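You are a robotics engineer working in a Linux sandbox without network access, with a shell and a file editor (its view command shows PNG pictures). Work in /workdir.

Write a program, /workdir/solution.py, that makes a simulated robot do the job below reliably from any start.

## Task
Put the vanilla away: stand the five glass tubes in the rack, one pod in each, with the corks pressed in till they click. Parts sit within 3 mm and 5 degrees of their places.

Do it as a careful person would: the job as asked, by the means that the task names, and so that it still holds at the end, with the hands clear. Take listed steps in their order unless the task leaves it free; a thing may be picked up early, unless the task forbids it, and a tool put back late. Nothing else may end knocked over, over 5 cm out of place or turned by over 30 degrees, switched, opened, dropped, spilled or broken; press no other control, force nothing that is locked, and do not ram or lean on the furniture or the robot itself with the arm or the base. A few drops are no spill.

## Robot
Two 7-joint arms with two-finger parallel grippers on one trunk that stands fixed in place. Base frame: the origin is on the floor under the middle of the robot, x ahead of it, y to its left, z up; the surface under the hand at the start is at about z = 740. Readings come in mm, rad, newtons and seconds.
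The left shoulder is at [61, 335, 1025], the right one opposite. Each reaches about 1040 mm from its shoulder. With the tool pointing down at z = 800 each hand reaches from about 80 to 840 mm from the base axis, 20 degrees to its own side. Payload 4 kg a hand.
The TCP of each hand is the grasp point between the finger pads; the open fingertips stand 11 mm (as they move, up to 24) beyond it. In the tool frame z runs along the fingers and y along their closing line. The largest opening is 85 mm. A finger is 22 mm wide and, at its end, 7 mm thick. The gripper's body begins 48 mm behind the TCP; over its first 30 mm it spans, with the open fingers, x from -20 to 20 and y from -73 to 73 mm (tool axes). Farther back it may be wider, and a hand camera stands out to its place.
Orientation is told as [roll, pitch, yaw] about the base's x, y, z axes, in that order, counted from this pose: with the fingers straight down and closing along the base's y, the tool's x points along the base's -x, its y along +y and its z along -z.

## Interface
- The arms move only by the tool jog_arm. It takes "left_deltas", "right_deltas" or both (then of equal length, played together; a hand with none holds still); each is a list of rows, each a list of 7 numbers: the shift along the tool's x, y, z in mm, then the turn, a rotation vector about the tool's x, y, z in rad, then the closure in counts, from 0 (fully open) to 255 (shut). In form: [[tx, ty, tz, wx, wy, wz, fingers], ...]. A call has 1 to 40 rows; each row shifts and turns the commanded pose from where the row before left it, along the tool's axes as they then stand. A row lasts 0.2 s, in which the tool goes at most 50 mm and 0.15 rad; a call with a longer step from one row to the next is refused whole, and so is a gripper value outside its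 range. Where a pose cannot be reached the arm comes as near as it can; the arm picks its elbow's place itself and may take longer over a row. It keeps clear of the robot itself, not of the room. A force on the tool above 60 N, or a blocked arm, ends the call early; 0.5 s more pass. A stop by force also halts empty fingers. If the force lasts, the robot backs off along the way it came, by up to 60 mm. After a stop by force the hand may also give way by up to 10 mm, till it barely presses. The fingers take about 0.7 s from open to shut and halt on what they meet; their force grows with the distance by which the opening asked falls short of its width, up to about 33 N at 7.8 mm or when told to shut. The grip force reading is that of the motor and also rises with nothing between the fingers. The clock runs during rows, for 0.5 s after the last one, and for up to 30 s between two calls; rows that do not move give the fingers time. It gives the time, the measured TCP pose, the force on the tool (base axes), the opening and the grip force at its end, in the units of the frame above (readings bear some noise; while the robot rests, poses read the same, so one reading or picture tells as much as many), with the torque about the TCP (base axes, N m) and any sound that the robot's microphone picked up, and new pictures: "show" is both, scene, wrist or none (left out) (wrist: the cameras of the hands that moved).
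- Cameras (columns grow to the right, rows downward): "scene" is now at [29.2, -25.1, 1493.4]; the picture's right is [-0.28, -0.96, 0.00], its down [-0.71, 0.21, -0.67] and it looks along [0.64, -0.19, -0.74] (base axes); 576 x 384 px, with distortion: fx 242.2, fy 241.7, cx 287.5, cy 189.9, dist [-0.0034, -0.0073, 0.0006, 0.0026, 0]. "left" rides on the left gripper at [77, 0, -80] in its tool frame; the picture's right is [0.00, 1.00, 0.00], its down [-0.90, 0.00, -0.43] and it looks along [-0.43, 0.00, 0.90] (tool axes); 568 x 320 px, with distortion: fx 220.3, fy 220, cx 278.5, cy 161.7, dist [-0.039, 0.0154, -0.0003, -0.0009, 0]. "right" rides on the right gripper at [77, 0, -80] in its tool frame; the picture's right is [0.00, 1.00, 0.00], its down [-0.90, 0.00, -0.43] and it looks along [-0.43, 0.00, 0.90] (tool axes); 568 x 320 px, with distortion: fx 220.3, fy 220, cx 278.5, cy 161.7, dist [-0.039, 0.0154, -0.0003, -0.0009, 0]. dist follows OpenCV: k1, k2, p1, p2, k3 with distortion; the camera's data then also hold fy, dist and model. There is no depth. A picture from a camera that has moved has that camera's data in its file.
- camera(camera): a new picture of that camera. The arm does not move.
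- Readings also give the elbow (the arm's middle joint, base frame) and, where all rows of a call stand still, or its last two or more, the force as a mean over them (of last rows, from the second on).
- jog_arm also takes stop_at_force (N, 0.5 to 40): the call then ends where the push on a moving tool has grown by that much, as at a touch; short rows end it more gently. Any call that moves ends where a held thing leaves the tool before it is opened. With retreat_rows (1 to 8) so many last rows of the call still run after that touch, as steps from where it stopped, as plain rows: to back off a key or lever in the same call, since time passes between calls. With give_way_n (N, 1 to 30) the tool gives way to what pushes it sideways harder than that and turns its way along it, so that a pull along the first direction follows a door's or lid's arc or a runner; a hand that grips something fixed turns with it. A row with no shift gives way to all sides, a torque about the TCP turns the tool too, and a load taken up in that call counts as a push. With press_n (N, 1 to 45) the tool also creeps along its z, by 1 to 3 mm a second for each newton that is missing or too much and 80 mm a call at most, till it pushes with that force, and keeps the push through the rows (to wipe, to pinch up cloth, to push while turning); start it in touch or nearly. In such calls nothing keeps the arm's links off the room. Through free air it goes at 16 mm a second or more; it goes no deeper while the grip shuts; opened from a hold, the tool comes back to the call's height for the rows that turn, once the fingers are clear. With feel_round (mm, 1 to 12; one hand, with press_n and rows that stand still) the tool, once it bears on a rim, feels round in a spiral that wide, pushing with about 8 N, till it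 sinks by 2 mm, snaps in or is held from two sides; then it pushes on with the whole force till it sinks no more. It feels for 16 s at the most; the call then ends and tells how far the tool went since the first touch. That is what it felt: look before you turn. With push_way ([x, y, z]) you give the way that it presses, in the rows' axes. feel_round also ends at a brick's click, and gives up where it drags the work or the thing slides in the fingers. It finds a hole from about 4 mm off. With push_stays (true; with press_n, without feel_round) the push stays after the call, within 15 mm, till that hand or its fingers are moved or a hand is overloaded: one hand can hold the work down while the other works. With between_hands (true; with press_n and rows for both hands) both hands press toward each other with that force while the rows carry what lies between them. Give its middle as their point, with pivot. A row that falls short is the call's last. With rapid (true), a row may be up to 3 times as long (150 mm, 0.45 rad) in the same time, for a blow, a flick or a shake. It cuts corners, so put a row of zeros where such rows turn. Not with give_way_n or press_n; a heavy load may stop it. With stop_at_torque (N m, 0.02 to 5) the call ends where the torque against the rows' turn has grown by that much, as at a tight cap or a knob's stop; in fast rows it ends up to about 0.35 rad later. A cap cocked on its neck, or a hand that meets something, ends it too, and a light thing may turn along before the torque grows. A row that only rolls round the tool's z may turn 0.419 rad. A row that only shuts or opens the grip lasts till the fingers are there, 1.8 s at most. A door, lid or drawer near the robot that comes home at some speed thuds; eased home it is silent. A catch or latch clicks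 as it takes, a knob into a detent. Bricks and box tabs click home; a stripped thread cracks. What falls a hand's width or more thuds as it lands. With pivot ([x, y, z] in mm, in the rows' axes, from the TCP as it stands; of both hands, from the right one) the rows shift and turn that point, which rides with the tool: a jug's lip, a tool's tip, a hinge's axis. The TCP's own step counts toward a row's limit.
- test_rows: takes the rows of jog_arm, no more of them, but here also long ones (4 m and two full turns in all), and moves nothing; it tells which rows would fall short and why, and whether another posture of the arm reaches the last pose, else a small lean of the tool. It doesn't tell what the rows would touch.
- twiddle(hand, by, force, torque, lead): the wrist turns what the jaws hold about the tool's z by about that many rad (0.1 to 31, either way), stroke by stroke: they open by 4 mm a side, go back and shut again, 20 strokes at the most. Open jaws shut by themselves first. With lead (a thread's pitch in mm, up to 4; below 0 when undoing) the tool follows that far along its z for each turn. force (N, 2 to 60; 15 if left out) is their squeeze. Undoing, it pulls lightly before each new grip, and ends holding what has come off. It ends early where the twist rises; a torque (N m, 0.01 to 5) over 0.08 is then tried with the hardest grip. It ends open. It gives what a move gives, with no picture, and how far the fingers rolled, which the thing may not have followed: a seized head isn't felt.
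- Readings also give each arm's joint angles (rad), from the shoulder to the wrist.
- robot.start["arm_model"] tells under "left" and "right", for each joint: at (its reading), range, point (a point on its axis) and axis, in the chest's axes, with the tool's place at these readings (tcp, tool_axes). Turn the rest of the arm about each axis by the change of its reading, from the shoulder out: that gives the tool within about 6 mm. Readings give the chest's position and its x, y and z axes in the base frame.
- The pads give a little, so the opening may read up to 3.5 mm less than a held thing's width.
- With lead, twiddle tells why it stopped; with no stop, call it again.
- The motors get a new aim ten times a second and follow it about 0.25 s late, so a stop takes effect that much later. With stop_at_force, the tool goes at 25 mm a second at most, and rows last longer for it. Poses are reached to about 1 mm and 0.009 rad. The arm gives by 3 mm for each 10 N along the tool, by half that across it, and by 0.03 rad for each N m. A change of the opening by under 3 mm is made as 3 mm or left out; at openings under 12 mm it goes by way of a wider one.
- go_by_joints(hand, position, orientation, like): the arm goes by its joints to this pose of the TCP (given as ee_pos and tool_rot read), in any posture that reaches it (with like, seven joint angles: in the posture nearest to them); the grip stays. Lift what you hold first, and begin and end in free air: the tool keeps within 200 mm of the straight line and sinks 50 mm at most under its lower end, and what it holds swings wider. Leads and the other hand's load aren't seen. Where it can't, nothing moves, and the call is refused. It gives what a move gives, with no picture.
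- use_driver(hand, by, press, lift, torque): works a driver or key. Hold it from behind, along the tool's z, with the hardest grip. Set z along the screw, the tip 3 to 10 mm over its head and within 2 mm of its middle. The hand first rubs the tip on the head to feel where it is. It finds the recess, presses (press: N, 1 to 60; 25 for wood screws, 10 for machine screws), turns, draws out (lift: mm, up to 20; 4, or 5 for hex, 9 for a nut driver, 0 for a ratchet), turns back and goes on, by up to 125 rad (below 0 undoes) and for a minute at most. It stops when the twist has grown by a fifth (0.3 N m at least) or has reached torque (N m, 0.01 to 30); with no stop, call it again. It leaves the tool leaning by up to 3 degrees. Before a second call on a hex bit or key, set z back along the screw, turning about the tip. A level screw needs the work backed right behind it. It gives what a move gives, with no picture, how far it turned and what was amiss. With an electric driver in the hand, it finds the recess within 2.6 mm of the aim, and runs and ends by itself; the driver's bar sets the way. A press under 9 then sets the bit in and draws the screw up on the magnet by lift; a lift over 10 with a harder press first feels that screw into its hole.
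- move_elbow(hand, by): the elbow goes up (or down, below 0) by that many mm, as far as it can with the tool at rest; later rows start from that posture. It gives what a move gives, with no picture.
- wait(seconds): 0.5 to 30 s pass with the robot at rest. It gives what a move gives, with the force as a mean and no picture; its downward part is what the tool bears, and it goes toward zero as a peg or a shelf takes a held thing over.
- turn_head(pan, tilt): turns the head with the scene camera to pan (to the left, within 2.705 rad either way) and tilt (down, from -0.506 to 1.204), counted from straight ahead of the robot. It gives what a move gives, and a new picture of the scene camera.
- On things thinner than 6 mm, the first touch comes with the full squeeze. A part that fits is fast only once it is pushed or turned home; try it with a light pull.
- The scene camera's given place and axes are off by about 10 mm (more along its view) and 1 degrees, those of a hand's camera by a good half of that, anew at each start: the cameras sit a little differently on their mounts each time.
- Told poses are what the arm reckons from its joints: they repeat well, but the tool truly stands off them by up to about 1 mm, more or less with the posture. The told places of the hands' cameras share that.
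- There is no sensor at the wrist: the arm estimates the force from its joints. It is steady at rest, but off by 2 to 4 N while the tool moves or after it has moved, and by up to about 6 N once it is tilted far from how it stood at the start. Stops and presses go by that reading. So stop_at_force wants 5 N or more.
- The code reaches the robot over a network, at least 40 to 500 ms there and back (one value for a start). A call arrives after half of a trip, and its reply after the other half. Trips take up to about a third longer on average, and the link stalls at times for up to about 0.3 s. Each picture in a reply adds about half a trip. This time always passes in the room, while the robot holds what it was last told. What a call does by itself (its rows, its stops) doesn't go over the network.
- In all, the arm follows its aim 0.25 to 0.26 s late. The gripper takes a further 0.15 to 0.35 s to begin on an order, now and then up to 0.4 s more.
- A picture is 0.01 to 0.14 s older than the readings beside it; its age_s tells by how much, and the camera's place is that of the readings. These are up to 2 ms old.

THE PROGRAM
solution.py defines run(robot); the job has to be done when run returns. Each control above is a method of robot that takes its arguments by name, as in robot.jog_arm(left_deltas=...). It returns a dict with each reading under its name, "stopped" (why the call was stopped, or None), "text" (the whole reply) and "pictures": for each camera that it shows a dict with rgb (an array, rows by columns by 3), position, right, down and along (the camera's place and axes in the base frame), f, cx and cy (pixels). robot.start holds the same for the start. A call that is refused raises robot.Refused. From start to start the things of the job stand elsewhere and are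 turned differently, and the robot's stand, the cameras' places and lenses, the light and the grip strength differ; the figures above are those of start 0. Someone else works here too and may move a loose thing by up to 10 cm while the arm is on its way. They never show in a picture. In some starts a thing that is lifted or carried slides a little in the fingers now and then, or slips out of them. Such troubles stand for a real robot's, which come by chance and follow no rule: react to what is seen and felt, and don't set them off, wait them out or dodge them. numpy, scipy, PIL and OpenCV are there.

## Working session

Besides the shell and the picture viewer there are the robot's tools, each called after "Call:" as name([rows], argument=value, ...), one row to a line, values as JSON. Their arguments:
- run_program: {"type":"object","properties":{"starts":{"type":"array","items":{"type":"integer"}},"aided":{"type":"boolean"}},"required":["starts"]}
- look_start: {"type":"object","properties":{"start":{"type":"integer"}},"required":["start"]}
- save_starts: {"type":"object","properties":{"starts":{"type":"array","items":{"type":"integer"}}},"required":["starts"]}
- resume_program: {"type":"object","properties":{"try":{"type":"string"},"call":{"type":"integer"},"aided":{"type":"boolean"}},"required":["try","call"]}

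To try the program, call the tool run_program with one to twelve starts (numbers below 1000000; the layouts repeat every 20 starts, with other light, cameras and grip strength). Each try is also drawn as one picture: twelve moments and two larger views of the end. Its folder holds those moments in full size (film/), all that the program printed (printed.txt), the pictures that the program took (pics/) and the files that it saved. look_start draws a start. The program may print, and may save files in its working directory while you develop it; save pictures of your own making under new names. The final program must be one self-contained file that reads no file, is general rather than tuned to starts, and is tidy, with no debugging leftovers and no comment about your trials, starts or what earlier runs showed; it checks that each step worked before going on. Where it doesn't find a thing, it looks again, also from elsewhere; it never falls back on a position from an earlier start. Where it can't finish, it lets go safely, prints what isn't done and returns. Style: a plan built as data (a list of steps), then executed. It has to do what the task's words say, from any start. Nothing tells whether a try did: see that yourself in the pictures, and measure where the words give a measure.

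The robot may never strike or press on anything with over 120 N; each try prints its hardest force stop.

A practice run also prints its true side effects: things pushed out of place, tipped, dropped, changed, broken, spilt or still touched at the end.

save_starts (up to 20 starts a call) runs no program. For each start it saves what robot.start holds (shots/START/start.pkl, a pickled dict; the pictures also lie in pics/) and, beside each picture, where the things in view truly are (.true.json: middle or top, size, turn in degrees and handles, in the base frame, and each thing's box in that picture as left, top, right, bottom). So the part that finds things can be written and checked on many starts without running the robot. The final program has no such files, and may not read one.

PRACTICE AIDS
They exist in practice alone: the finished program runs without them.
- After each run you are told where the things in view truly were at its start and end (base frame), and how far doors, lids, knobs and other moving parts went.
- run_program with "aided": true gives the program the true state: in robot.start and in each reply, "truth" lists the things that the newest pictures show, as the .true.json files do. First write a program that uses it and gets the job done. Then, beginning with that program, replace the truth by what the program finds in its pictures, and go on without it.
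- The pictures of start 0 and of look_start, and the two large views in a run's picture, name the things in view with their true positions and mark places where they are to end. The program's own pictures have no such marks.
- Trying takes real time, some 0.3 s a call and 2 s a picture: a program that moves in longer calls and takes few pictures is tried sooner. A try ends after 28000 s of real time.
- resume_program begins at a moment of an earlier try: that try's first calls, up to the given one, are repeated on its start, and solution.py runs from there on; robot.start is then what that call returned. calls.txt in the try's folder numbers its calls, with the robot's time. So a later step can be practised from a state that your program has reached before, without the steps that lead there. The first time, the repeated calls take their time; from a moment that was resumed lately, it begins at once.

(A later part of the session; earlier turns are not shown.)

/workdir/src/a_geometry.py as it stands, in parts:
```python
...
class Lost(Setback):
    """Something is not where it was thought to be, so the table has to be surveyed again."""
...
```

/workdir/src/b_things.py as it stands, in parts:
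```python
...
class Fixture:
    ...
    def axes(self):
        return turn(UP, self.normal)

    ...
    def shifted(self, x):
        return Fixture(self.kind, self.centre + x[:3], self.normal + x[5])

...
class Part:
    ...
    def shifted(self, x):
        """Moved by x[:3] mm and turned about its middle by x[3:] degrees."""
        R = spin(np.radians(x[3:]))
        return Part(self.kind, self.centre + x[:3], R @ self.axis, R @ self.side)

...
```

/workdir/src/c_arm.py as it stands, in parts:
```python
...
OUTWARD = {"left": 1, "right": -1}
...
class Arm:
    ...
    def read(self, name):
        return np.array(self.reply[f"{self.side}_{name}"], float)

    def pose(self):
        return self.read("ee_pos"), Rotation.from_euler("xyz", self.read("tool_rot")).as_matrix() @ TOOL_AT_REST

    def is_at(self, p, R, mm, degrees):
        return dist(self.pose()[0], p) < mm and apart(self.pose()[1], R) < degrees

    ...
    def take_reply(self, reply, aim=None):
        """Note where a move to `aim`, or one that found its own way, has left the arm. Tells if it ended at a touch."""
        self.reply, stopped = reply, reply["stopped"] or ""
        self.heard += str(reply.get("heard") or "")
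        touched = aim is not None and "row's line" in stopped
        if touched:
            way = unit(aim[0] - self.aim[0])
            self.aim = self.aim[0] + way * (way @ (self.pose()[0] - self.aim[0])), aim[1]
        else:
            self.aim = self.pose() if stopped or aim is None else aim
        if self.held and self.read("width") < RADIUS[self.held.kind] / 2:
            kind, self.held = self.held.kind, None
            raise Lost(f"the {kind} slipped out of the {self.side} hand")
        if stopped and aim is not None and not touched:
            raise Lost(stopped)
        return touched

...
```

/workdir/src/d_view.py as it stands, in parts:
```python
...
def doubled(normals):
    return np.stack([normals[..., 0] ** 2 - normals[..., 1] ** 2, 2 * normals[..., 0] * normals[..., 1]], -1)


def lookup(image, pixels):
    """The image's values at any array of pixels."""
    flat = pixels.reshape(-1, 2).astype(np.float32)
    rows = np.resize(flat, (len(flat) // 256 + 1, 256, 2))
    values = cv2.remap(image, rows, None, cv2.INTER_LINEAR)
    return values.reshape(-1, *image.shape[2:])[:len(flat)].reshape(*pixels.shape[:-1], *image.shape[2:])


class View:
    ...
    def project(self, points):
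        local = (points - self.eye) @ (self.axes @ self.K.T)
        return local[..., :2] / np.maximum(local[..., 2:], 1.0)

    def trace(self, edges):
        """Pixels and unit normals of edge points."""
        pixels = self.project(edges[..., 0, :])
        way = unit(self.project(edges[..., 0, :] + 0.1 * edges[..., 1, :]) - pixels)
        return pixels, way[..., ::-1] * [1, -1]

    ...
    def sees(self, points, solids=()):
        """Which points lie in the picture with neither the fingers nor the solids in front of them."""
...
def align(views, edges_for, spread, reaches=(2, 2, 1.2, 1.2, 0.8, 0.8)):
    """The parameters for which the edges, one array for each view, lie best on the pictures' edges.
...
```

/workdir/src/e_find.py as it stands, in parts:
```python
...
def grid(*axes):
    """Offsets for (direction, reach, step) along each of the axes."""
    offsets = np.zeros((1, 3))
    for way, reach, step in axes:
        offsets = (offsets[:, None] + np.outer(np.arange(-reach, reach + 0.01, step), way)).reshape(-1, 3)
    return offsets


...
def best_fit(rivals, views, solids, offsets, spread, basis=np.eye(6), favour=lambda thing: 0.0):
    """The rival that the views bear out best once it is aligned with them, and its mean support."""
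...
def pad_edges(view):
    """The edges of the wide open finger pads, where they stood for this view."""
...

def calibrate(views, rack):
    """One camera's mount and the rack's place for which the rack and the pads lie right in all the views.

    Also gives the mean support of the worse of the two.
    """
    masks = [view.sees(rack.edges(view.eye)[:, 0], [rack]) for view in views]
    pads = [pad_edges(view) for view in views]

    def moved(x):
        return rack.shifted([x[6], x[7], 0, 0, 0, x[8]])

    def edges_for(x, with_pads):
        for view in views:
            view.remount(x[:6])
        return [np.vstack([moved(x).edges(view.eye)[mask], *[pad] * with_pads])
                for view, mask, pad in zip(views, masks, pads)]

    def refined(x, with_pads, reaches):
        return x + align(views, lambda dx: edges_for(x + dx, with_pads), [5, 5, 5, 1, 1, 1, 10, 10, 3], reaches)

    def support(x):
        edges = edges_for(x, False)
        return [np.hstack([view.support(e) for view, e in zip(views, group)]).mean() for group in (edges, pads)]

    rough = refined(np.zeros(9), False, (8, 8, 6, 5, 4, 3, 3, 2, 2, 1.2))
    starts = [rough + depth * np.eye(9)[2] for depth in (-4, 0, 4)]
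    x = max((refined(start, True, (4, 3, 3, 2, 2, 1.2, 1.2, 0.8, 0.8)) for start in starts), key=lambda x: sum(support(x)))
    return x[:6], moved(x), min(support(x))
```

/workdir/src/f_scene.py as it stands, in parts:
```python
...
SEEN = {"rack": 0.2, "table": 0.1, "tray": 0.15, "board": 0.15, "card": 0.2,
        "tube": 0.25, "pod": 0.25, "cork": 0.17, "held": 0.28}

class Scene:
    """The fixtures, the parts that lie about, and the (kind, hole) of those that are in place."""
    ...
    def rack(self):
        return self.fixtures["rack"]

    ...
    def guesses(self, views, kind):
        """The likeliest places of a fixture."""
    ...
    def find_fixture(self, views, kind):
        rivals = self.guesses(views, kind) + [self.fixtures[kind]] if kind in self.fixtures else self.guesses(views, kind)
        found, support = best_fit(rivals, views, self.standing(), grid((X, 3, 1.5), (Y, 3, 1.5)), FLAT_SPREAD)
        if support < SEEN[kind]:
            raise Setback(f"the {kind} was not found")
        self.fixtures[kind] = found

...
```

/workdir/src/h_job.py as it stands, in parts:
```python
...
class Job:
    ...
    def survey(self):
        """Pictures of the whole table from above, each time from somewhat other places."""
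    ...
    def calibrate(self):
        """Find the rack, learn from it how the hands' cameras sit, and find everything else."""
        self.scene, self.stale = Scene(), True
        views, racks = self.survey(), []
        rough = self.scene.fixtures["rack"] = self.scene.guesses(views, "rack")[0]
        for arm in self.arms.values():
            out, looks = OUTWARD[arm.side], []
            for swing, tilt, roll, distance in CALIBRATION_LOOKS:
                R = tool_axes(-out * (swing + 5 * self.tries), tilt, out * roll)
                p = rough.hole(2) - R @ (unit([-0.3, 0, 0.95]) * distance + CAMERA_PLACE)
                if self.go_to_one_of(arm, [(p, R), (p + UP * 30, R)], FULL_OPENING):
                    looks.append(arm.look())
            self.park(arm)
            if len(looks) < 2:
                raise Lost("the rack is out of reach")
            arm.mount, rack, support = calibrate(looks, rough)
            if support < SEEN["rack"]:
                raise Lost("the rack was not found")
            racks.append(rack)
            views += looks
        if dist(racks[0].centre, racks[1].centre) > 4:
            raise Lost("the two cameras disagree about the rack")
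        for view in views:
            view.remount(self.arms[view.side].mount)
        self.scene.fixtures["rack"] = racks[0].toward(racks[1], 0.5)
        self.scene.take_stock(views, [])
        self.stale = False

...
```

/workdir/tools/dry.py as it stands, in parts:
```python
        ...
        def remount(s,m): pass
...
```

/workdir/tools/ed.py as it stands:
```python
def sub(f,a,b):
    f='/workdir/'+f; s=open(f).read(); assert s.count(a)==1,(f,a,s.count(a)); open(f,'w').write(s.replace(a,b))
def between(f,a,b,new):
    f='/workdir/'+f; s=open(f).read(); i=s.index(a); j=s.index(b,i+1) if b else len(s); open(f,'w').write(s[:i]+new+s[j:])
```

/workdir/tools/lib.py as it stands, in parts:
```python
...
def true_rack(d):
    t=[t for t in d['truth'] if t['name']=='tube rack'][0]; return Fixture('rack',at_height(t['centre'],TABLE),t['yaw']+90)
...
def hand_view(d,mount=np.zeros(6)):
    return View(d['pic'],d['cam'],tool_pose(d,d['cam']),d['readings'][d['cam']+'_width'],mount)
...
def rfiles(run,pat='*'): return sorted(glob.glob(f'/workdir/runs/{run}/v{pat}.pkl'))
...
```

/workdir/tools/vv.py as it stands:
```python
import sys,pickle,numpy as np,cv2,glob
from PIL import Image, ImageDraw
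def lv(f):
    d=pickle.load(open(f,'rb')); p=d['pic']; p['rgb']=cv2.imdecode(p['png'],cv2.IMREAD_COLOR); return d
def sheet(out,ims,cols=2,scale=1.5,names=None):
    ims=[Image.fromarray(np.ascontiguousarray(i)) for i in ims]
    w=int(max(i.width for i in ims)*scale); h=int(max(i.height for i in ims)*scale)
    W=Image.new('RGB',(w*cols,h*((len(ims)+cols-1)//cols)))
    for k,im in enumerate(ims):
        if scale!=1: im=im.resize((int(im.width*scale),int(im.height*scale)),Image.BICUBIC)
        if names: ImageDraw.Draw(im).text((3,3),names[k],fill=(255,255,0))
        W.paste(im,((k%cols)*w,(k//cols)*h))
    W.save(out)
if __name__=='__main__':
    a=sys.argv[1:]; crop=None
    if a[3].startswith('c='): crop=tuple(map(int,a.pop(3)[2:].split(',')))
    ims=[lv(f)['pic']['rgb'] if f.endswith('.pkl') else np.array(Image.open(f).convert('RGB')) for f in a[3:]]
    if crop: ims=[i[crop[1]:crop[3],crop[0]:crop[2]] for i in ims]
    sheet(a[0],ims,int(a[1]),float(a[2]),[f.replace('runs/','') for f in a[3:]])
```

```bash
cd /workdir && ls runs | tail -30; grep -n -E "CAL|STEP|TROUBLE|FIT find_fixture|STOCK rack" runs/012_start46/log.txt | head -50; ls runs/012_start46 | head -90; grep -h "^CAL" runs/01[12]_*/log.txt
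```

```text
009_start17
009_start3
009_start4
010_start17
011_start20
011_start21
011_start27
011_start30
011_start31
011_start33
011_start34
011_start35
011_start36
011_start37
011_start38
011_start39
012_start42
012_start43
012_start44
012_start45
012_start46
012_start47
012_start48
012_start49
012_start52
012_start56
012_start57
012_start59
013_start57
014_start57
1:STEP find the rack and the parts cpu 0
59:CAL [-1.77, -8.72, 0.01, -0.39, -0.91, 1.93] 0.14 err [13.2  3.2] -1.7 4
60:TROUBLE Lost the rack was not found
119:CAL [2.24, 10.52, 11.74, 1.47, -0.15, 2.89] 0.12 err [-189.3 -200.7] 9.8 4
120:TROUBLE Lost the rack was not found
176:CAL [-9.13, -3.06, 4.02, -0.54, -0.31, 2.91] 0.24 err [5.7 2.3] -2.4 4
194:CAL [2.72, 4.61, -5.38, 0.03, 0.29, -0.23] 0.49 err [0.  0.2] -0.4 4
195:TROUBLE Lost the two cameras disagree about the rack
251:CAL [-10.89, 4.88, 6.68, 0.03, 0.17, 0.94] 0.46 err [0.4 0.2] -0.3 4
270:CAL [2.71, 4.66, -5.42, 0.06, 0.32, -0.17] 0.50 err [0.1 0.1] -0.4 4
271:FIT find_fixture rack 0.45 [622.3 -41.8 740. ]  err [0.3 0.2] -0.4
272:FIT find_fixture table 0.67 [749.5 -39.5 740. ]  
273:FIT find_fixture tray 0.42 [604.8 266.1 740. ]  
274:FIT find_fixture board 0.36 [ 599.1 -333.9  740. ]  
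275:FIT find_fixture card 0.70 [831.7 -83.  740. ]  
303:STOCK rack [622.3 -41.8 740. ] -11.4
323:STEP stand a tube in hole 1 cpu 80
366:STEP stand a tube in hole 2 cpu 83
412:STEP stand a tube in hole 3 cpu 86
456:STEP stand a tube in hole 4 cpu 89
496:STEP stand a tube in hole 5 cpu 91
538:STEP put a pod in tube 5 cpu 94
584:STEP put a pod in tube 4 cpu 98
628:STEP put a pod in tube 3 cpu 102
672:STEP put a pod in tube 2 cpu 105
717:STEP put a pod in tube 1 cpu 109
760:STEP set a cork in tube 1 cpu 112
795:STEP press the cork of tube 1 till it clicks cpu 114
810:STEP set a cork in tube 2 cpu 114
849:STEP press the cork of tube 2 till it clicks cpu 117
863:STEP set a cork in tube 3 cpu 117
900:STEP press the cork of tube 3 till it clicks cpu 119
915:STEP set a cork in tube 4 cpu 119
953:STEP press the cork of tube 4 till it clicks cpu 121
968:STEP set a cork in tube 5 cpu 122
1006:STEP press the cork of tube 5 till it clicks cpu 124
1023:STEP take the hands clear cpu 124
calls.txt
film
film.png
log.txt
pics
printed.txt
solution.py
v0005_survey_left.pkl
v0008_survey_left.pkl
v0011_survey_left.pkl
v0014_survey_left.pkl
v0017_survey_left.pkl
v0020_survey_left.pkl
v0025_survey_right.pkl
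v0028_survey_right.pkl
v0031_survey_right.pkl
v0034_survey_right.pkl
v0037_survey_right.pkl
v0040_survey_right.pkl
v0044_calibrate_left.pkl
v0048_calibrate_left.pkl
v0051_calibrate_left.pkl
v0056_calibrate_left.pkl
v0062_survey_left.pkl
v0066_survey_left.pkl
v0069_survey_left.pkl
v0072_survey_left.pkl
v0075_survey_left.pkl
v0078_survey_left.pkl
v0081_survey_right.pkl
v0085_survey_right.pkl
v0088_survey_right.pkl
v0091_survey_right.pkl
v0094_survey_right.pkl
v0097_survey_right.pkl
v0101_calibrate_left.pkl
v0105_calibrate_left.pkl
v0108_calibrate_left.pkl
v0113_calibrate_left.pkl
v0120_survey_left.pkl
v0123_survey_left.pkl
v0126_survey_left.pkl
v0129_survey_left.pkl
v0132_survey_left.pkl
v0135_survey_left.pkl
v0138_survey_right.pkl
v0141_survey_right.pkl
v0144_survey_right.pkl
v0147_survey_right.pkl
v0150_survey_right.pkl
v0153_survey_right.pkl
v0157_calibrate_left.pkl
v0161_calibrate_left.pkl
v0164_calibrate_left.pkl
v0168_calibrate_left.pkl
v0174_calibrate_right.pkl
v0178_calibrate_right.pkl
v0181_calibrate_right.pkl
v0185_calibrate_right.pkl
v0191_survey_left.pkl
v0194_survey_left.pkl
v0197_survey_left.pkl
v0200_survey_left.pkl
v0203_survey_left.pkl
v0206_survey_left.pkl
v0211_survey_right.pkl
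v0214_survey_right.pkl
v0217_survey_right.pkl
v0220_survey_right.pkl
v0223_survey_right.pkl
v0226_survey_right.pkl
v0230_calibrate_left.pkl
v0234_calibrate_left.pkl
v0237_calibrate_left.pkl
v0241_calibrate_left.pkl
v0246_calibrate_right.pkl
v0251_calibrate_right.pkl
v0255_calibrate_right.pkl
v0259_calibrate_right.pkl
v0263_take_left.pkl
v0267_take_left.pkl
v0272_closeon_left.pkl
v0279_witness_right.pkl
v0281_lineup_left.pkl
v0290_witness_right.pkl
v0293_take_left.pkl
v0296_take_left.pkl
v0299_take_left.pkl
v0305_closeon_left.pkl
v0312_witness_right.pkl
CAL [-1.18, -3.18, 6.58, 0.38, 0.55, -0.08] 0.42 err [-0.   0.4] 0.2 4
CAL [-3.85, 6.87, -9.46, 0.07, 0.51, 0.87] 0.51 err [0.3 0. ] 0.1 4
CAL [-3.57, -0.17, -2.71, 0.67, 0.23, -0.32] 0.51 err [-0.2  0.4] 0.3 3
CAL [1.98, -0.64, -2.0, -0.02, -0.12, -0.14] 0.51 err [-0.8  0.7] 0.1 3
CAL [4.54, -5.33, -0.8, -0.13, 0.57, -0.85] 0.47 err [ 0.3 -0.1] -0.0 3
CAL [3.68, 6.05, -1.86, 0.24, 0.43, 0.13] 0.54 err [ 1.1 -0.3] -0.5 3
CAL [-3.07, 1.48, -1.56, -0.53, -0.93, 0.24] 0.55 err [ 0.8 -0.7] -0.4 3
CAL [0.6, -2.92, 0.37, -0.1, 0.28, -0.11] 0.49 err [-0.6  0.5] -0.5 3
CAL [-2.37, 3.54, -3.98, -0.11, -0.6, -0.26] 0.49 err [ 0.  -0.3] 0.2 3
CAL [-2.17, 3.8, -1.95, -0.18, 0.31, -0.06] 0.48 err [ 0. -0.] 0.2 3
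CAL [-3.29, 0.79, 3.05, -0.38, 0.22, -0.3] 0.50 err [ 0.  -0.1] 0.2 4
CAL [-4.74, -5.03, 0.42, 0.78, -0.17, 0.37] 0.49 err [0.6 0.2] -0.0 4
CAL [-0.44, -6.31, 13.63, -0.21, 0.41, 0.11] 0.54 err [0.5 0.2] 0.4 4
CAL [-2.4, -2.4, 2.54, -0.25, 0.43, -0.34] 0.52 err [0.5 0.9] 0.2 4
CAL [1.88, 3.09, 0.06, 0.31, -0.21, 0.12] 0.52 err [ 0.3 -1.2] 0.5 4
CAL [-1.92, -1.36, 0.72, 0.14, -0.76, -0.14] 0.53 err [ 0.2 -0.7] 0.3 4
CAL [1.15, 2.87, -10.59, -0.15, 0.18, 0.11] 0.48 err [0.3 0.2] 0.0 4
CAL [2.64, 4.14, -5.9, 0.29, 0.05, 0.16] 0.46 err [-0.6  0.2] 0.1 4
CAL [-0.63, -1.31, 5.54, 0.55, 0.44, -0.23] 0.47 err [ 0.1 -1.3] -0.2 3
CAL [6.91, 3.46, 6.55, -0.03, 0.15, -0.07] 0.51 err [ 1.  -1.2] -0.3 3
CAL [-5.33, -0.12, 6.42, 0.24, -0.52, -0.06] 0.42 err [-0.1  0.3] 0.2 4
CAL [0.56, -0.47, -7.93, 0.01, 0.59, -0.05] 0.49 err [-1.1 -0.3] 0.2 4
CAL [-5.08, 2.71, -5.23, 0.45, -0.12, 0.41] 0.49 err [ 0.3 -0. ] 0.2 4
CAL [-1.87, 5.77, -2.7, 0.38, 0.6, -0.67] 0.52 err [-0.2  0. ] 0.1 3
CAL [1.67, -4.39, 11.3, -0.27, 0.47, 0.16] 0.50 err [-0.2 -0.3] 0.6 4
CAL [-2.42, 2.63, 6.58, -0.22, -0.02, 0.33] 0.49 err [0.3 0.7] 0.5 4
CAL [5.47, 3.73, 8.2, -0.22, 0.33, -0.34] 0.47 err [0.2 1.6] -0.1 4
CAL [-2.57, 2.71, 8.74, 0.08, -0.3, 0.46] 0.42 err [-0.   0.1] -0.4 4
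CAL [8.19, 0.4, 8.04, 0.7, 0.49, 0.01] 0.44 err [-0.2 -0.4] 0.3 4
CAL [-1.99, -2.79, -0.22, 0.96, 0.03, 0.59] 0.46 err [-0.1  0.5] 0.0 4
CAL [-2.55, 1.87, -0.8, 0.74, 0.24, -0.36] 0.50 err [-0.  1.] 0.2 4
CAL [-3.81, -0.82, -6.37, -0.06, -0.29, 0.07] 0.50 err [-0.3  0.6] 0.0 4
CAL [-1.77, -8.72, 0.01, -0.39, -0.91, 1.93] 0.14 err [13.2  3.2] -1.7 4
CAL [2.24, 10.52, 11.74, 1.47, -0.15, 2.89] 0.12 err [-189.3 -200.7] 9.8 4
CAL [-9.13, -3.06, 4.02, -0.54, -0.31, 2.91] 0.24 err [5.7 2.3] -2.4 4
CAL [2.72, 4.61, -5.38, 0.03, 0.29, -0.23] 0.49 err [0.  0.2] -0.4 4
CAL [-10.89, 4.88, 6.68, 0.03, 0.17, 0.94] 0.46 err [0.4 0.2] -0.3 4
CAL [2.71, 4.66, -5.42, 0.06, 0.32, -0.17] 0.50 err [0.1 0.1] -0.4 4
CAL [1.55, 7.58, -2.35, 0.03, 0.42, -0.42] 0.52 err [0.5 0.2] -0.2 3
CAL [-6.59, -0.26, -3.69, 0.01, -0.04, -0.2] 0.51 err [-0.1 -1.1] -0.4 3
CAL [10.42, -0.64, -0.4, -0.04, 0.46, 0.18] 0.50 err [-0.2  0.2] 0.0 4
CAL [-2.7, 1.12, 9.2, 0.54, 0.34, 0.36] 0.51 err [-0.2 -0.1] -0.2 4
CAL [-1.16, 0.64, -8.45, 0.28, 0.49, 0.17] 0.45 err [-0.2  0.3] -0.1 4
CAL [-1.58, 6.74, 0.8, 0.5, -0.43, -0.22] 0.46 err [-0.1 -0.7] -0.2 4
CAL [-8.71, 1.33, 0.94, 0.22, 0.36, -0.19] 0.53 err [ 0.1 -0.6] 0.0 3
CAL [1.26, 4.81, 6.26, -0.16, -0.87, -0.23] 0.54 err [0.4 0.3] -0.1 3
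CAL [-2.97, 5.55, -8.35, 0.36, 0.25, 0.44] 0.48 err [1.2 0.9] 0.2 4
CAL [0.9, -0.64, -8.92, 0.07, 0.6, -0.6] 0.50 err [0.3 0.6] -0.0 4
CAL [1.98, -3.23, -2.22, -0.65, 0.08, -0.29] 0.51 err [0.1 0. ] -0.3 3
CAL [5.49, -0.34, 4.92, -0.07, -0.56, -0.74] 0.44 err [ 0.2 -0.3] -0.2 3
CAL [4.23, 1.36, 8.51, 0.29, -0.06, 0.1] 0.47 err [ 0.1 -1. ] 0.1 4
CAL [-0.51, -1.66, -10.79, 0.01, 0.1, 0.16] 0.49 err [-0.5  0.2] 0.1 3
```

```bash
cd /workdir && cat > /tmp/c1.py <<'EOF'
exec(open('/workdir/tools/lib.py').read())
def rough_mount(views):
    view, field = views[0], np.mean([view.soft for view in views], 0)
    edges, shifts = pad_edges(view)[::2], grid((X, 18, 0.75), (Y, 18, 0.75), (UP, 24, 2))
    pixels = view.project(edges[:, 0] - (shifts @ view.axes.T)[:, None])
    match = (lookup(field, pixels) * doubled(view.trace(edges)[1])).sum(-1).mean(-1)
    far=np.linalg.norm(shifts-shifts[match.argmax()],axis=1)>6
    return np.r_[shifts[match.argmax()], 0, 0, 0], match.max(), match[far].max(), shifts[far][match[far].argmax()]
for run in sorted(glob.glob('runs/01[12]_*')):
    run=run[5:]
    last=lv(rfiles(run,'*_take_*')[0]); 
    for side in SIDES:
        M=lv(rfiles(run,f'*_{side}')[-1])['state']['mount']
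        views=[hand_view(lv(f)) for f in rfiles(run,f'*_survey_{side}')[:6]]
        t=time.time(); m,a,b,c=rough_mount(views)
        print(run,side,M[:3],m[:3]-M[:3],'%.2f %.2f'%(a,b),c-m[:3],'%.1fs'%(time.time()-t),flush=True)
EOF
python /tmp/c1.py
```

```text
011_start20 left [-1.18 -3.18  6.58] [ 1.18 -0.57 -0.58] 0.54 0.41 [ 0.   -2.25  6.  ] 0.6s
011_start20 right [-3.85  6.87 -9.46] [ 0.1  -0.87  1.46] 0.53 0.42 [ 0.  3. -6.] 0.3s
011_start21 left [-3.57 -0.17 -2.71] [ 0.57 -1.33  0.71] 0.56 0.39 [ 0. -3.  6.] 0.3s
011_start21 right [ 1.98 -0.64 -2.  ] [ 0.27 -0.11  0.  ] 0.54 0.37 [ 0. -3.  6.] 0.3s
011_start27 left [ 4.54 -5.33 -0.8 ] [2.21 0.08 0.8 ] 0.50 0.36 [ 0. -3.  6.] 0.3s
011_start27 right [ 3.68  6.05 -1.86] [ 0.82 -0.05 -0.14] 0.55 0.39 [ 0. -3.  6.] 0.4s
011_start30 left [-3.07  1.48 -1.56] [-2.18  0.77 -0.44] 0.55 0.37 [ 0. -3.  6.] 0.3s
011_start30 right [ 0.6  -2.92  0.37] [ 0.9  -0.08 -0.37] 0.55 0.40 [ 0.   -2.25  6.  ] 0.3s
011_start31 left [-2.37  3.54 -3.98] [-0.63  0.21 -0.02] 0.52 0.39 [ 0. -3.  6.] 0.3s
011_start31 right [-2.17  3.8  -1.95] [ 0.67 -0.05 -0.05] 0.59 0.41 [ 0.   -2.25  6.  ] 0.3s
011_start33 left [-3.29  0.79  3.05] [ 1.04  0.71 -1.05] 0.50 0.38 [ 0.   -2.25  6.  ] 0.3s
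011_start33 right [-4.74 -5.03  0.42] [-0.51 -1.72  1.58] 0.54 0.40 [ 0.  3. -6.] 0.4s
011_start34 left [-0.44 -6.31 13.63] [0.44 0.31 0.37] 0.55 0.41 [ 0.    2.25 -6.  ] 0.3s
011_start34 right [-2.4  -2.4   2.54] [ 0.9   0.15 -0.54] 0.57 0.41 [ 0.   -2.25  6.  ] 0.3s
011_start35 left [1.88 3.09 0.06] [-0.38 -0.09 -0.06] 0.57 0.43 [ 0. -3.  6.] 0.3s
011_start35 right [-1.92 -1.36  0.72] [-1.08 -0.89  1.28] 0.56 0.44 [ 0.  3. -6.] 0.5s
011_start36 left [  1.15   2.87 -10.59] [0.35 0.13 0.59] 0.57 0.41 [ 0. -3.  6.] 0.3s
011_start36 right [ 2.64  4.14 -5.9 ] [-0.39 -0.39 -0.1 ] 0.58 0.41 [ 0. -3.  6.] 0.3s
011_start37 left [-0.63 -1.31  5.54] [ 1.38 -0.94  0.46] 0.50 0.33 [ 0.  3. -6.] 0.3s
011_start37 right [6.91 3.46 6.55] [ 0.59  0.29 -0.55] 0.53 0.38 [ 0. -3.  6.] 0.3s
011_start38 left [-5.33 -0.12  6.42] [-0.67  0.12 -0.42] 0.51 0.41 [ 0. -3.  6.] 0.4s
011_start38 right [ 0.56 -0.47 -7.93] [ 0.94 -0.28 -0.07] 0.56 0.41 [ 0.   -2.25  6.  ] 0.3s
011_start39 left [-5.08  2.71 -5.23] [-0.92 -0.46 -0.77] 0.52 0.38 [ 0.   -2.25  6.  ] 0.3s
011_start39 right [-1.87  5.77 -2.7 ] [ 1.87 -0.52  0.7 ] 0.57 0.42 [ 0.    2.25 -6.  ] 0.3s
012_start42 left [ 1.67 -4.39 11.3 ] [ 0.58 -0.11  0.7 ] 0.52 0.42 [ 0.  3. -6.] 0.3s
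012_start42 right [-2.42  2.63  6.58] [-0.58  0.37 -0.58] 0.58 0.41 [ 0. -3.  6.] 0.3s
012_start43 left [5.47 3.73 8.2 ] [ 1.28  0.02 -0.2 ] 0.49 0.36 [ 0.   -2.25  6.  ] 0.3s
012_start43 right [-2.57  2.71  8.74] [-1.18  0.29 -0.74] 0.57 0.43 [ 0. -3.  6.] 0.3s
012_start44 left [8.19 0.4  8.04] [ 0.81 -1.15 -0.04] 0.52 0.40 [ 0.   -2.25  6.  ] 0.3s
012_start44 right [-1.99 -2.79 -0.22] [-0.26 -1.71  0.22] 0.52 0.38 [ 0.   -2.25  6.  ] 0.3s
012_start45 left [-2.55  1.87 -0.8 ] [ 1.05 -1.12  0.8 ] 0.55 0.40 [ 0. -3.  6.] 0.4s
012_start45 right [-3.81 -0.82 -6.37] [-0.69  0.07  0.37] 0.62 0.43 [ 0. -3.  6.] 0.3s
012_start46 left [-10.89   4.88   6.68] [-0.36  0.37 -0.68] 0.49 0.36 [-0.75 -2.25  6.  ] 0.3s
012_start46 right [ 2.71  4.66 -5.42] [ 1.04 -0.16 -0.58] 0.58 0.43 [ 0.   -2.25  6.  ] 0.3s
012_start47 left [ 1.55  7.58 -2.35] [ 1.45 -0.08  0.35] 0.55 0.39 [ 0. -3.  6.] 0.3s
012_start47 right [-6.59 -0.26 -3.69] [-0.16  0.26 -0.31] 0.55 0.40 [ 0. -3.  6.] 0.4s
012_start48 left [10.42 -0.64 -0.4 ] [ 0.83 -0.11  0.4 ] 0.54 0.39 [ 0. -3.  6.] 0.3s
012_start48 right [-2.7   1.12  9.2 ] [ 0.45 -1.12  0.8 ] 0.55 0.40 [ 0.  3. -6.] 0.3s
012_start49 left [-1.16  0.64 -8.45] [ 1.16 -0.64  0.45] 0.54 0.39 [-0.75 -3.    6.  ] 0.3s
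012_start49 right [-1.58  6.74  0.8 ] [-0.67 -1.49  1.2 ] 0.56 0.43 [ 0.  3. -6.] 0.3s
012_start52 left [-8.71  1.33  0.94] [ 1.21 -0.58  1.06] 0.48 0.35 [ 0.    2.25 -6.  ] 0.3s
012_start52 right [1.26 4.81 6.26] [-1.26  0.44 -0.26] 0.56 0.42 [ 0. -3.  6.] 0.3s
012_start56 left [-2.97  5.55 -8.35] [-0.03 -1.05  0.35] 0.53 0.41 [ 0.   -2.25  6.  ] 0.3s
012_start56 right [ 0.9  -0.64 -8.92] [ 2.1  -0.11  0.92] 0.55 0.41 [ 0.    2.25 -6.  ] 0.3s
012_start57 left [ 1.98 -3.23 -2.22] [0.27 0.98 0.22] 0.55 0.38 [ 0. -3.  6.] 0.5s
012_start57 right [ 5.49 -0.34  4.92] [-0.24 -0.41  1.08] 0.54 0.40 [ 0.  3. -6.] 0.3s
012_start59 left [4.23 1.36 8.51] [-0.48 -0.61 -0.51] 0.49 0.37 [ 0.   -2.25  6.  ] 0.3s
012_start59 right [ -0.51  -1.66 -10.79] [-0.24 -0.59  0.79] 0.52 0.38 [ 0.  3. -6.] 0.4s
```

```bash
cd /workdir && cp -r src src_012 && cat > /tmp/e1.py <<'EOF'
exec(open('/workdir/tools/ed.py').read())
between('src/e_find.py','def calibrate(views, rack):',None,'''def rough_mount(views):
    """The shift of a camera for which the pads lie best on the edges that all its views have in common."""
    view, field = views[0], np.mean([view.soft for view in views], 0)
    edges, shifts = pad_edges(view)[::2], grid((X, 21, 0.75), (Y, 21, 0.75), (UP, 26, 2))
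    pixels = view.project(edges[:, 0] - (shifts @ view.axes.T)[:, None])
    match = (lookup(field, pixels) * doubled(view.trace(edges)[1])).sum((1, 2))
    return np.r_[shifts[match.argmax()], 0, 0, 0]


def calibrate(views, rack, mount):
    """One camera's mount and the rack's place for which the rack and the pads lie right in all the views.

    Starts from rough values of both, and also gives the mean support of the rack or the pads, whichever is worse.
    """
    masks = [view.sees(rack.edges(view.eye)[:, 0], [rack]) for view in views]
    pads = [pad_edges(view) for view in views]

    def moved(x):
        return rack.shifted([x[6], x[7], 0, 0, 0, x[8]])

    def edges_for(x):
        for view in views:
            view.remount(mount + x[:6])
        return [np.vstack([moved(x).edges(view.eye)[mask], pad]) for view, mask, pad in zip(views, masks, pads)]

    def support(x):
        values = [np.split(view.support(edges), [mask.sum()]) for view, edges, mask in zip(views, edges_for(x), masks)]
        return min(np.hstack(group).mean() for group in zip(*values))

    spread, reaches = [3, 3, 3, 1, 1, 1, 10, 10, 3], (8, 6, 5, 4, 3, 3, 2, 2, 1.2, 1.2, 0.8, 0.8)
    x = max((align(views, edges_for, spread, reaches[first:]) for first in (0, 3, 5)), key=support)
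    return mount + x[:6], moved(x), support(x)
''')
EOF
python /tmp/e1.py; cat > /tmp/c2.py <<'EOF'
exec(open('/workdir/tools/lib.py').read())
import re
def groups(run):
    out=[]; prev=''
    for f in rfiles(run):
        tag=f.split('/')[-1].split('_')[1]
        if tag not in('survey','calibrate'): break
        if tag=='survey' and prev!='survey': out.append([])
        out[-1].append(f); prev=tag
    return out
for run in sys.argv[1:]:
    for g in groups(run):
        ds=[lv(f) for f in g]; T=true_rack(next(d for d in ds if any(t['name']=='tube rack' for t in d['truth'])))
        M={s:rough_mount([hand_view(d) for d in ds if d['tag']=='survey' and d['cam']==s]) for s in SIDES}
        views=[hand_view(d,M[d['cam']]) for d in ds if d['tag']=='survey']
        sc=Scene(); g0=sc.guesses(views,'rack')[0]
        r,sup=best_fit(sc.guesses(views,'rack'), views, [], grid((X, 3, 1.5), (Y, 3, 1.5)), FLAT_SPREAD)
        print(run,'guess',(g0.centre-T.centre)[:2],'%.1f'%(g0.normal-T.normal),'fit',(r.centre-T.centre)[:2],'%.1f sup %.2f'%(r.normal-T.normal,sup))
        for s in SIDES:
            looks=[hand_view(d,M[s]) for d in ds if d['tag']=='calibrate' and d['cam']==s]
            if not looks: continue
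            t=time.time(); m,rk,sup=calibrate(looks,r,M[s]); old=lv(rfiles(run,f'*_{s}')[-1])['state']['mount']
            print('    ',s,'dm',m-old,'sup %.2f'%sup,'rack',(rk.centre-T.centre)[:2],'%.1f'%(rk.normal-T.normal),'%.1fs'%(time.time()-t),flush=True)
EOF
python /tmp/c2.py 012_start46 $(ls runs | grep 011_) > /tmp/c2a.txt & python /tmp/c2.py $(ls runs | grep 012_ | grep -v 46) > /tmp/c2b.txt; wait; cat /tmp/c2a.txt /tmp/c2b.txt
```

```text
012_start46 guess [0. 0.] -1.0 fit [0.85 0.58] -0.7 sup 0.33
     left dm [-0.12  0.05 -0.01  0.02  0.06  0.  ] sup 0.47 rack [0.28 0.22] -0.3 0.4s
012_start46 guess [0. 0.] -1.0 fit [1.18 0.87] -0.6 sup 0.34
     left dm [ 0.22  0.03 -0.11  0.02 -0.08  0.09] sup 0.46 rack [1.02 0.82] -0.6 0.3s
012_start46 guess [0. 0.] -1.0 fit [0.84 0.67] -0.6 sup 0.32
     left dm [-0.03 -0.01  0.01  0.01  0.04  0.05] sup 0.48 rack [0.33 0.27] -0.3 0.4s
     right dm [ 0.13 -0.04  0.02 -0.03 -0.08 -0.03] sup 0.49 rack [0.02 0.22] -0.4 0.4s
012_start46 guess [0. 0.] -1.0 fit [0.9  1.52] -0.7 sup 0.31
     left dm [-0.02  0.01 -0.    0.    0.01 -0.01] sup 0.47 rack [0.35 0.17] -0.3 0.4s
     right dm [ 0.02  0.   -0.    0.   -0.01  0.01] sup 0.50 rack [0.15 0.14] -0.4 0.4s
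011_start20 guess [-1.  3.] 0.0 fit [-1.35  2.25] 0.2 sup 0.33
     left dm [ 0.01 -0.01  0.01 -0.01 -0.    0.  ] sup 0.43 rack [0.   0.42] 0.2 0.4s
     right dm [-0.   -0.01  0.   -0.   -0.   -0.  ] sup 0.50 rack [0.23 0.03] 0.1 0.4s
011_start21 guess [-1.  1.] 1.0 fit [-1.6   0.61] 1.3 sup 0.33
     left dm [ 0.01 -0.    0.   -0.   -0.    0.01] sup 0.51 rack [-0.18  0.39] 0.3 0.3s
     right dm [ 0.  0. -0.  0. -0.  0.] sup 0.51 rack [-0.79  0.74] 0.1 0.3s
011_start27 guess [0. 1.] -2.0 fit [0.48 2.13] -1.0 sup 0.32
     left dm [ 0.03  0.    0.    0.   -0.01  0.01] sup 0.47 rack [ 0.31 -0.08] -0.1 0.3s
     right dm [-0. -0.  0. -0.  0. -0.] sup 0.54 rack [ 1.06 -0.28] -0.5 0.3s
011_start30 guess [2. 0.] -1.0 fit [1.11 1.83] -1.0 sup 0.29
     left dm [-0.04  0.01  0.    0.    0.01 -0.02] sup 0.55 rack [ 0.75 -0.69] -0.3 0.3s
     right dm [ 0.02  0.01 -0.01  0.   -0.01  0.01] sup 0.49 rack [-0.64  0.51] -0.5 0.3s
011_start31 guess [ 1. -2.] 0.0 fit [1.12 0.93] 0.2 sup 0.32
     left dm [-0.01  0.    0.    0.    0.   -0.01] sup 0.49 rack [ 0.02 -0.26] 0.2 0.3s
     right dm [ 0.04  0.   -0.01  0.   -0.01  0.02] sup 0.48 rack [ 0.02 -0.01] 0.2 0.3s
011_start33 guess [0. 0.] -2.0 fit [-0.85 -0.52] -1.4 sup 0.28
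     left dm [ 0.02  0.   -0.    0.   -0.01  0.01] sup 0.50 rack [ 0.03 -0.11] 0.2 0.5s
     right dm [-0.04  0.01  0.01  0.    0.01 -0.01] sup 0.49 rack [0.65 0.19] 0.0 0.4s
011_start34 guess [2. 2.] 0.0 fit [1.86 1.69] 0.3 sup 0.38
     left dm [ 0.01 -0.    0.    0.   -0.    0.  ] sup 0.54 rack [0.54 0.2 ] 0.4 0.4s
     right dm [ 0.01 -0.   -0.   -0.   -0.    0.  ] sup 0.52 rack [0.53 0.89] 0.2 0.4s
011_start35 guess [ 0. -3.] 0.0 fit [ 0.82 -4.03] 0.5 sup 0.38
     left dm [-0.01  0.    0.    0.    0.   -0.  ] sup 0.52 rack [ 0.27 -1.14] 0.5 0.4s
     right dm [-0.02 -0.    0.   -0.    0.01 -0.01] sup 0.53 rack [ 0.23 -0.72] 0.3 0.4s
011_start36 guess [1. 0.] 0.0 fit [1.5 0.9] -0.0 sup 0.33
     left dm [-0. -0. -0. -0.  0. -0.] sup 0.48 rack [0.27 0.2 ] 0.0 0.4s
     right dm [ 0.01 -0.    0.01 -0.   -0.    0.  ] sup 0.46 rack [-0.61  0.24] 0.1 0.4s
011_start37 guess [-1. -1.] 1.0 fit [-0.62 -0.1 ] 0.6 sup 0.33
     left dm [ 0. -0.  0. -0. -0.  0.] sup 0.47 rack [ 0.13 -1.26] -0.2 0.3s
     right dm [ 0.01  0.01 -0.    0.   -0.    0.01] sup 0.51 rack [ 0.98 -1.17] -0.3 0.4s
011_start38 guess [-1. -2.] 0.0 fit [-0.67 -2.18] 0.4 sup 0.30
     left dm [-0.02 -0.    0.   -0.    0.01 -0.  ] sup 0.43 rack [-0.09  0.33] 0.2 0.5s
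     right dm [ 0.03 -0.    0.01 -0.   -0.01  0.01] sup 0.49 rack [-1.12 -0.34] 0.2 0.4s
011_start39 guess [-1.  0.] -1.0 fit [0.72 0.43] -0.1 sup 0.30
     left dm [-0.01  0.   -0.    0.    0.   -0.  ] sup 0.49 rack [ 0.31 -0.03] 0.2 0.4s
     right dm [ 0.06  0.01 -0.02  0.   -0.02  0.02] sup 0.52 rack [-0.18  0.03] 0.1 0.4s
012_start42 guess [1. 0.] 0.0 fit [2.18 2.03] 0.3 sup 0.37
     left dm [ 0.01  0.   -0.    0.   -0.    0.  ] sup 0.51 rack [-0.24 -0.32] 0.6 0.4s
     right dm [-0.01  0.   -0.    0.    0.   -0.  ] sup 0.49 rack [0.33 0.65] 0.5 0.4s
012_start43 guess [0. 0.] 0.0 fit [0.46 1.  ] -0.3 sup 0.31
     left dm [-0.01  0.   -0.    0.    0.01 -0.  ] sup 0.47 rack [0.21 1.58] -0.2 0.4s
     right dm [-0.06  0.    0.01 -0.    0.02 -0.02] sup 0.42 rack [-0.01  0.06] -0.4 0.4s
012_start44 guess [-2.  0.] 0.0 fit [-1.92  0.8 ] 0.1 sup 0.33
     left dm [ 0.02 -0.    0.   -0.   -0.01  0.  ] sup 0.44 rack [-0.15 -0.41] 0.3 0.4s
     right dm [ 0.   -0.01  0.01 -0.   -0.   -0.  ] sup 0.46 rack [-0.13  0.51] 0.0 0.4s
012_start45 guess [-2.  0.] 0.0 fit [-1.49  0.43] 0.7 sup 0.31
     left dm [ 0.01 -0.    0.   -0.   -0.    0.  ] sup 0.50 rack [-0.05  1.05] 0.2 0.5s
     right dm [-0.02  0.    0.    0.    0.01 -0.01] sup 0.50 rack [-0.31  0.58] 0.0 0.5s
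012_start47 guess [ 0. -1.] 0.0 fit [ 0.05 -0.42] -0.5 sup 0.41
     left dm [ 0.01  0.   -0.01  0.   -0.    0.  ] sup 0.52 rack [0.54 0.2 ] -0.2 0.3s
     right dm [-0.02  0.    0.    0.    0.01 -0.01] sup 0.51 rack [-0.06 -1.07] -0.3 0.4s
012_start48 guess [-1.  2.] -1.0 fit [0.72 1.88] -0.4 sup 0.32
     left dm [ 0.08  0.02  0.    0.01 -0.03  0.02] sup 0.49 rack [-0.2   0.24] -0.0 0.4s
     right dm [-0. -0. -0. -0.  0. -0.] sup 0.51 rack [-0.25 -0.06] -0.2 0.4s
012_start49 guess [-2.  1.] -1.0 fit [-1.34  2.81] -0.2 sup 0.29
     left dm [ 0.01  0.   -0.    0.   -0.    0.  ] sup 0.45 rack [-0.21  0.28] -0.1 0.5s
     right dm [-0.02  0.   -0.    0.    0.01 -0.  ] sup 0.46 rack [-0.06 -0.65] -0.2 0.4s
012_start52 guess [ 0. -2.] 1.0 fit [ 0.51 -0.56] 0.3 sup 0.32
     left dm [ 0.03 -0.01  0.   -0.   -0.01  0.01] sup 0.54 rack [ 0.11 -0.64] -0.0 0.4s
     right dm [-0.04  0.   -0.01  0.    0.01 -0.01] sup 0.54 rack [0.36 0.32] -0.1 0.3s
012_start56 guess [1. 2.] 0.0 fit [2.23 2.47] -0.1 sup 0.41
     left dm [ 0.01  0.   -0.    0.   -0.01  0.  ] sup 0.48 rack [1.16 0.91] 0.2 0.4s
     right dm [ 0.04 -0.01  0.   -0.   -0.01  0.01] sup 0.50 rack [0.32 0.66] -0.0 0.4s
012_start57 guess [ 1. -3.] -1.0 fit [ 2.08 -1.67] -0.6 sup 0.30
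     left dm [-0.01  0.    0.    0.    0.   -0.  ] sup 0.51 rack [0.05 0.01] -0.3 0.3s
     right dm [ 0.    0.   -0.    0.    0.01  0.01] sup 0.45 rack [ 0.25 -0.35] -0.2 0.3s
012_start59 guess [-1.  0.] 1.0 fit [-0.57  1.34] 0.1 sup 0.37
     left dm [-0.01 -0.    0.   -0.    0.   -0.  ] sup 0.47 rack [ 0.06 -0.97] 0.1 0.4s
     right dm [ 0.02  0.01 -0.    0.01 -0.    0.02] sup 0.49 rack [-0.53  0.16] 0.0 0.3s
```

```bash
cd /workdir && cat > /tmp/e2.py <<'EOF'
exec(open('/workdir/tools/ed.py').read())
H,C='src/h_job.py','src/c_arm.py'
between(H,'''        views, racks = self.survey(), []''','''            out, looks = OUTWARD''','''        views, racks = self.survey(), []
        for arm in self.arms.values():
            own = [view for view in views if view.side == arm.side]
            if not own:
                raise Lost(f"the {arm.side} hand can't look at the table")
            arm.mount = rough_mount(own)
        for view in views:
            view.remount(self.arms[view.side].mount)
        self.scene.find_fixture(views, "rack")
        rough = self.scene.rack
        for arm in self.arms.values():
''')
sub(H,'''calibrate(looks, rough)
            if support < SEEN["rack"]:
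                raise Lost("the rack was not found")''','''calibrate(looks, rough, arm.mount)
            if support < SEEN["mount"]:
                raise Lost(f"the {arm.side} camera does not see the rack clearly")''')
sub('src/f_scene.py','"held": 0.28}','"held": 0.28, "mount": 0.3}')

# commanded pose
sub(C,'''            self.aim = self.pose() if stopped or aim is None else aim
''','''            self.aim = aim if aim is not None and not stopped and self.is_at(*aim, 3, 1.5) else self.pose()
''')
EOF
grep -n "stopped\|row's line\|falls short\|fell short" runs/012_start57/log.txt | head; ls runs/014_start57; cat runs/014_start57/solution.py | tail -40; cat runs/014_start57/printed.txt | head -60
```

```text
156:  90 171.2 jog l insert 10 [541.9, -138.9, 927.8] w 23.6 F [-0.7, -3.2, 1.2] [0.56, 1.08, -0.32, 2.09, 0.03, -1.58, 0.28] stopped in row 4 (left hand): the force on the tool changed  
354:  200 351.8 jog l insert 10 [534.0, -92.1, 927.4] w 23.6 F [0.2, -4.5, 1.9] [0.7, 1.07, -0.2, 2.19, -0.2, -1.74, 0.16] stopped in row 4 (left hand): the force on the tool changed  
568:  324 547.9 jog l insert 10 [531.4, -45.2, 863.5] w 23.6 F [0.4, -4.4, 2.6] [0.53, 1.28, -0.23, 2.23, 0.02, -1.93, 0.23] stopped in row 10 (left hand): the force on the tool changed 
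609:  352 583.8 jog l insert 10 [533.2, 4.6, 863.2] w 23.1 F [-0.6, -4.4, 3.1] [-0.07, 1.42, -0.54, 2.26, 0.65, -1.62, 0.73] stopped in row 10 (left hand): the force on the tool changed 
649:  379 618.4 jog l insert 10 [534.4, 54.7, 863.0] w 23.6 F [2.3, -5.0, 2.7] [-0.42, 1.42, -0.6, 2.2, 1.03, -1.21, 0.64] stopped in row 10 (left hand): the force on the tool changed 
827:  505 796.6 jog r insert 11 [537.7, -115.1, 932.7] w 7.7 F [-0.5, -0.1, 2.5] [-0.87, 1.53, -1.08, 2.28, 0.9, -0.64, 0.92] stopped in row 11 (right hand): the force on the tool change 
913:  565 873.5 jog r insert 9 [541.6, -150.1, 941.2] w 26.9 F [0.1, -0.8, 1.0] [-0.16, 0.56, -0.7, 1.63, 0.35, 0.89, 0.16] stopped in row 9 (right hand): the force on the tool changed 
921:  571 881.1 jog r press 6 [543.5, -148.4, 960.6] w 0.0 F [-0.5, -0.8, 0.8] [-0.33, 0.46, -0.78, 1.82, 0.23, 0.58, 0.29] stopped in row 6 (right hand): the force on the tool changed 
1074:  674 1035.5 jog r press 6 [543.4, -99.7, 960.7] w 0.0 F [-0.7, -0.8, 1.0] [-0.41, 0.7, -1.22, 1.76, 0.84, 0.78, -0.3] stopped in row 6 (right hand): the force on the tool changed 
1121:  707 1076.0 jog r press 6 [544.5, -52.6, 960.5] w 0.0 F [-1.2, -0.9, 1.4] [-0.23, 0.66, -1.09, 1.71, 0.8, 0.75, -0.34] stopped in row 6 (right hand): the force on the tool changed 
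calls.txt
film
film.png
printed.txt
solution.py
import numpy as np
from scipy.spatial.transform import Rotation
def run(robot):
    def show(tag,r):
        print(tag,r['time_s'],r['left_ee_pos'],np.round(np.degrees(r['left_tool_rot']),1),r.get('stopped'),'|',' '.join(l for l in r['text'].split('\n') if not l.startswith(('left_','right_','chest','head','time')))[:400]); return r
    print(robot.start['left_ee_pos'])
    show('out',robot.jog_arm(left_deltas=[[-40,0,0,0,0,0,0]]*8))
    show('still',robot.jog_arm(left_deltas=[[0,0,0,0,0,0,0]]*2))
    show('back',robot.jog_arm(left_deltas=[[40,0,0,0,0,0,0]]*8))
    show('out',robot.jog_arm(left_deltas=[[-40,0,0,0,0,0,0]]*12))
    show('back',robot.jog_arm(left_deltas=[[40,0,0,0,0,0,0]]*6))
[414.5, 329.6, 1011.5]
out 7.3 [302.6, 330.1, 959.2] [ -0.2  25.2 179.8] None | left hand out of reach, approached as far as the arm can: row 4 (row 4: joint 4 at its end (1 is at the shoulder); short by 37.0 mm and 0.0 rad) left joints allow a turn about the tool's z of: [3.142, -5.061]
still 8.3 [302.6, 330.1, 959.3] [ -0.2  25.2 179.8] None | left joints allow a turn about the tool's z of: [3.142, -5.061]
back 10.5 [593.5, 329.7, 1094.6] [ -0.2  24.9 179.8] None | left joints allow a turn about the tool's z of: [3.84, -3.142]
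out 13.1 [301.3, 329.8, 958.9] [ -0.2  25.2 179.9] None | left hand out of reach, approached as far as the arm can: row 9 (row 9: joint 4 at its end (1 is at the shoulder); short by 39.0 mm and 0.0 rad) left joints allow a turn about the tool's z of: [3.142, -5.061]
back 14.8 [519.2, 329.7, 1059.6] [-1.000e-01  2.470e+01  1.799e+02] None | left joints allow a turn about the tool's z of: [4.014, -2.967]
```

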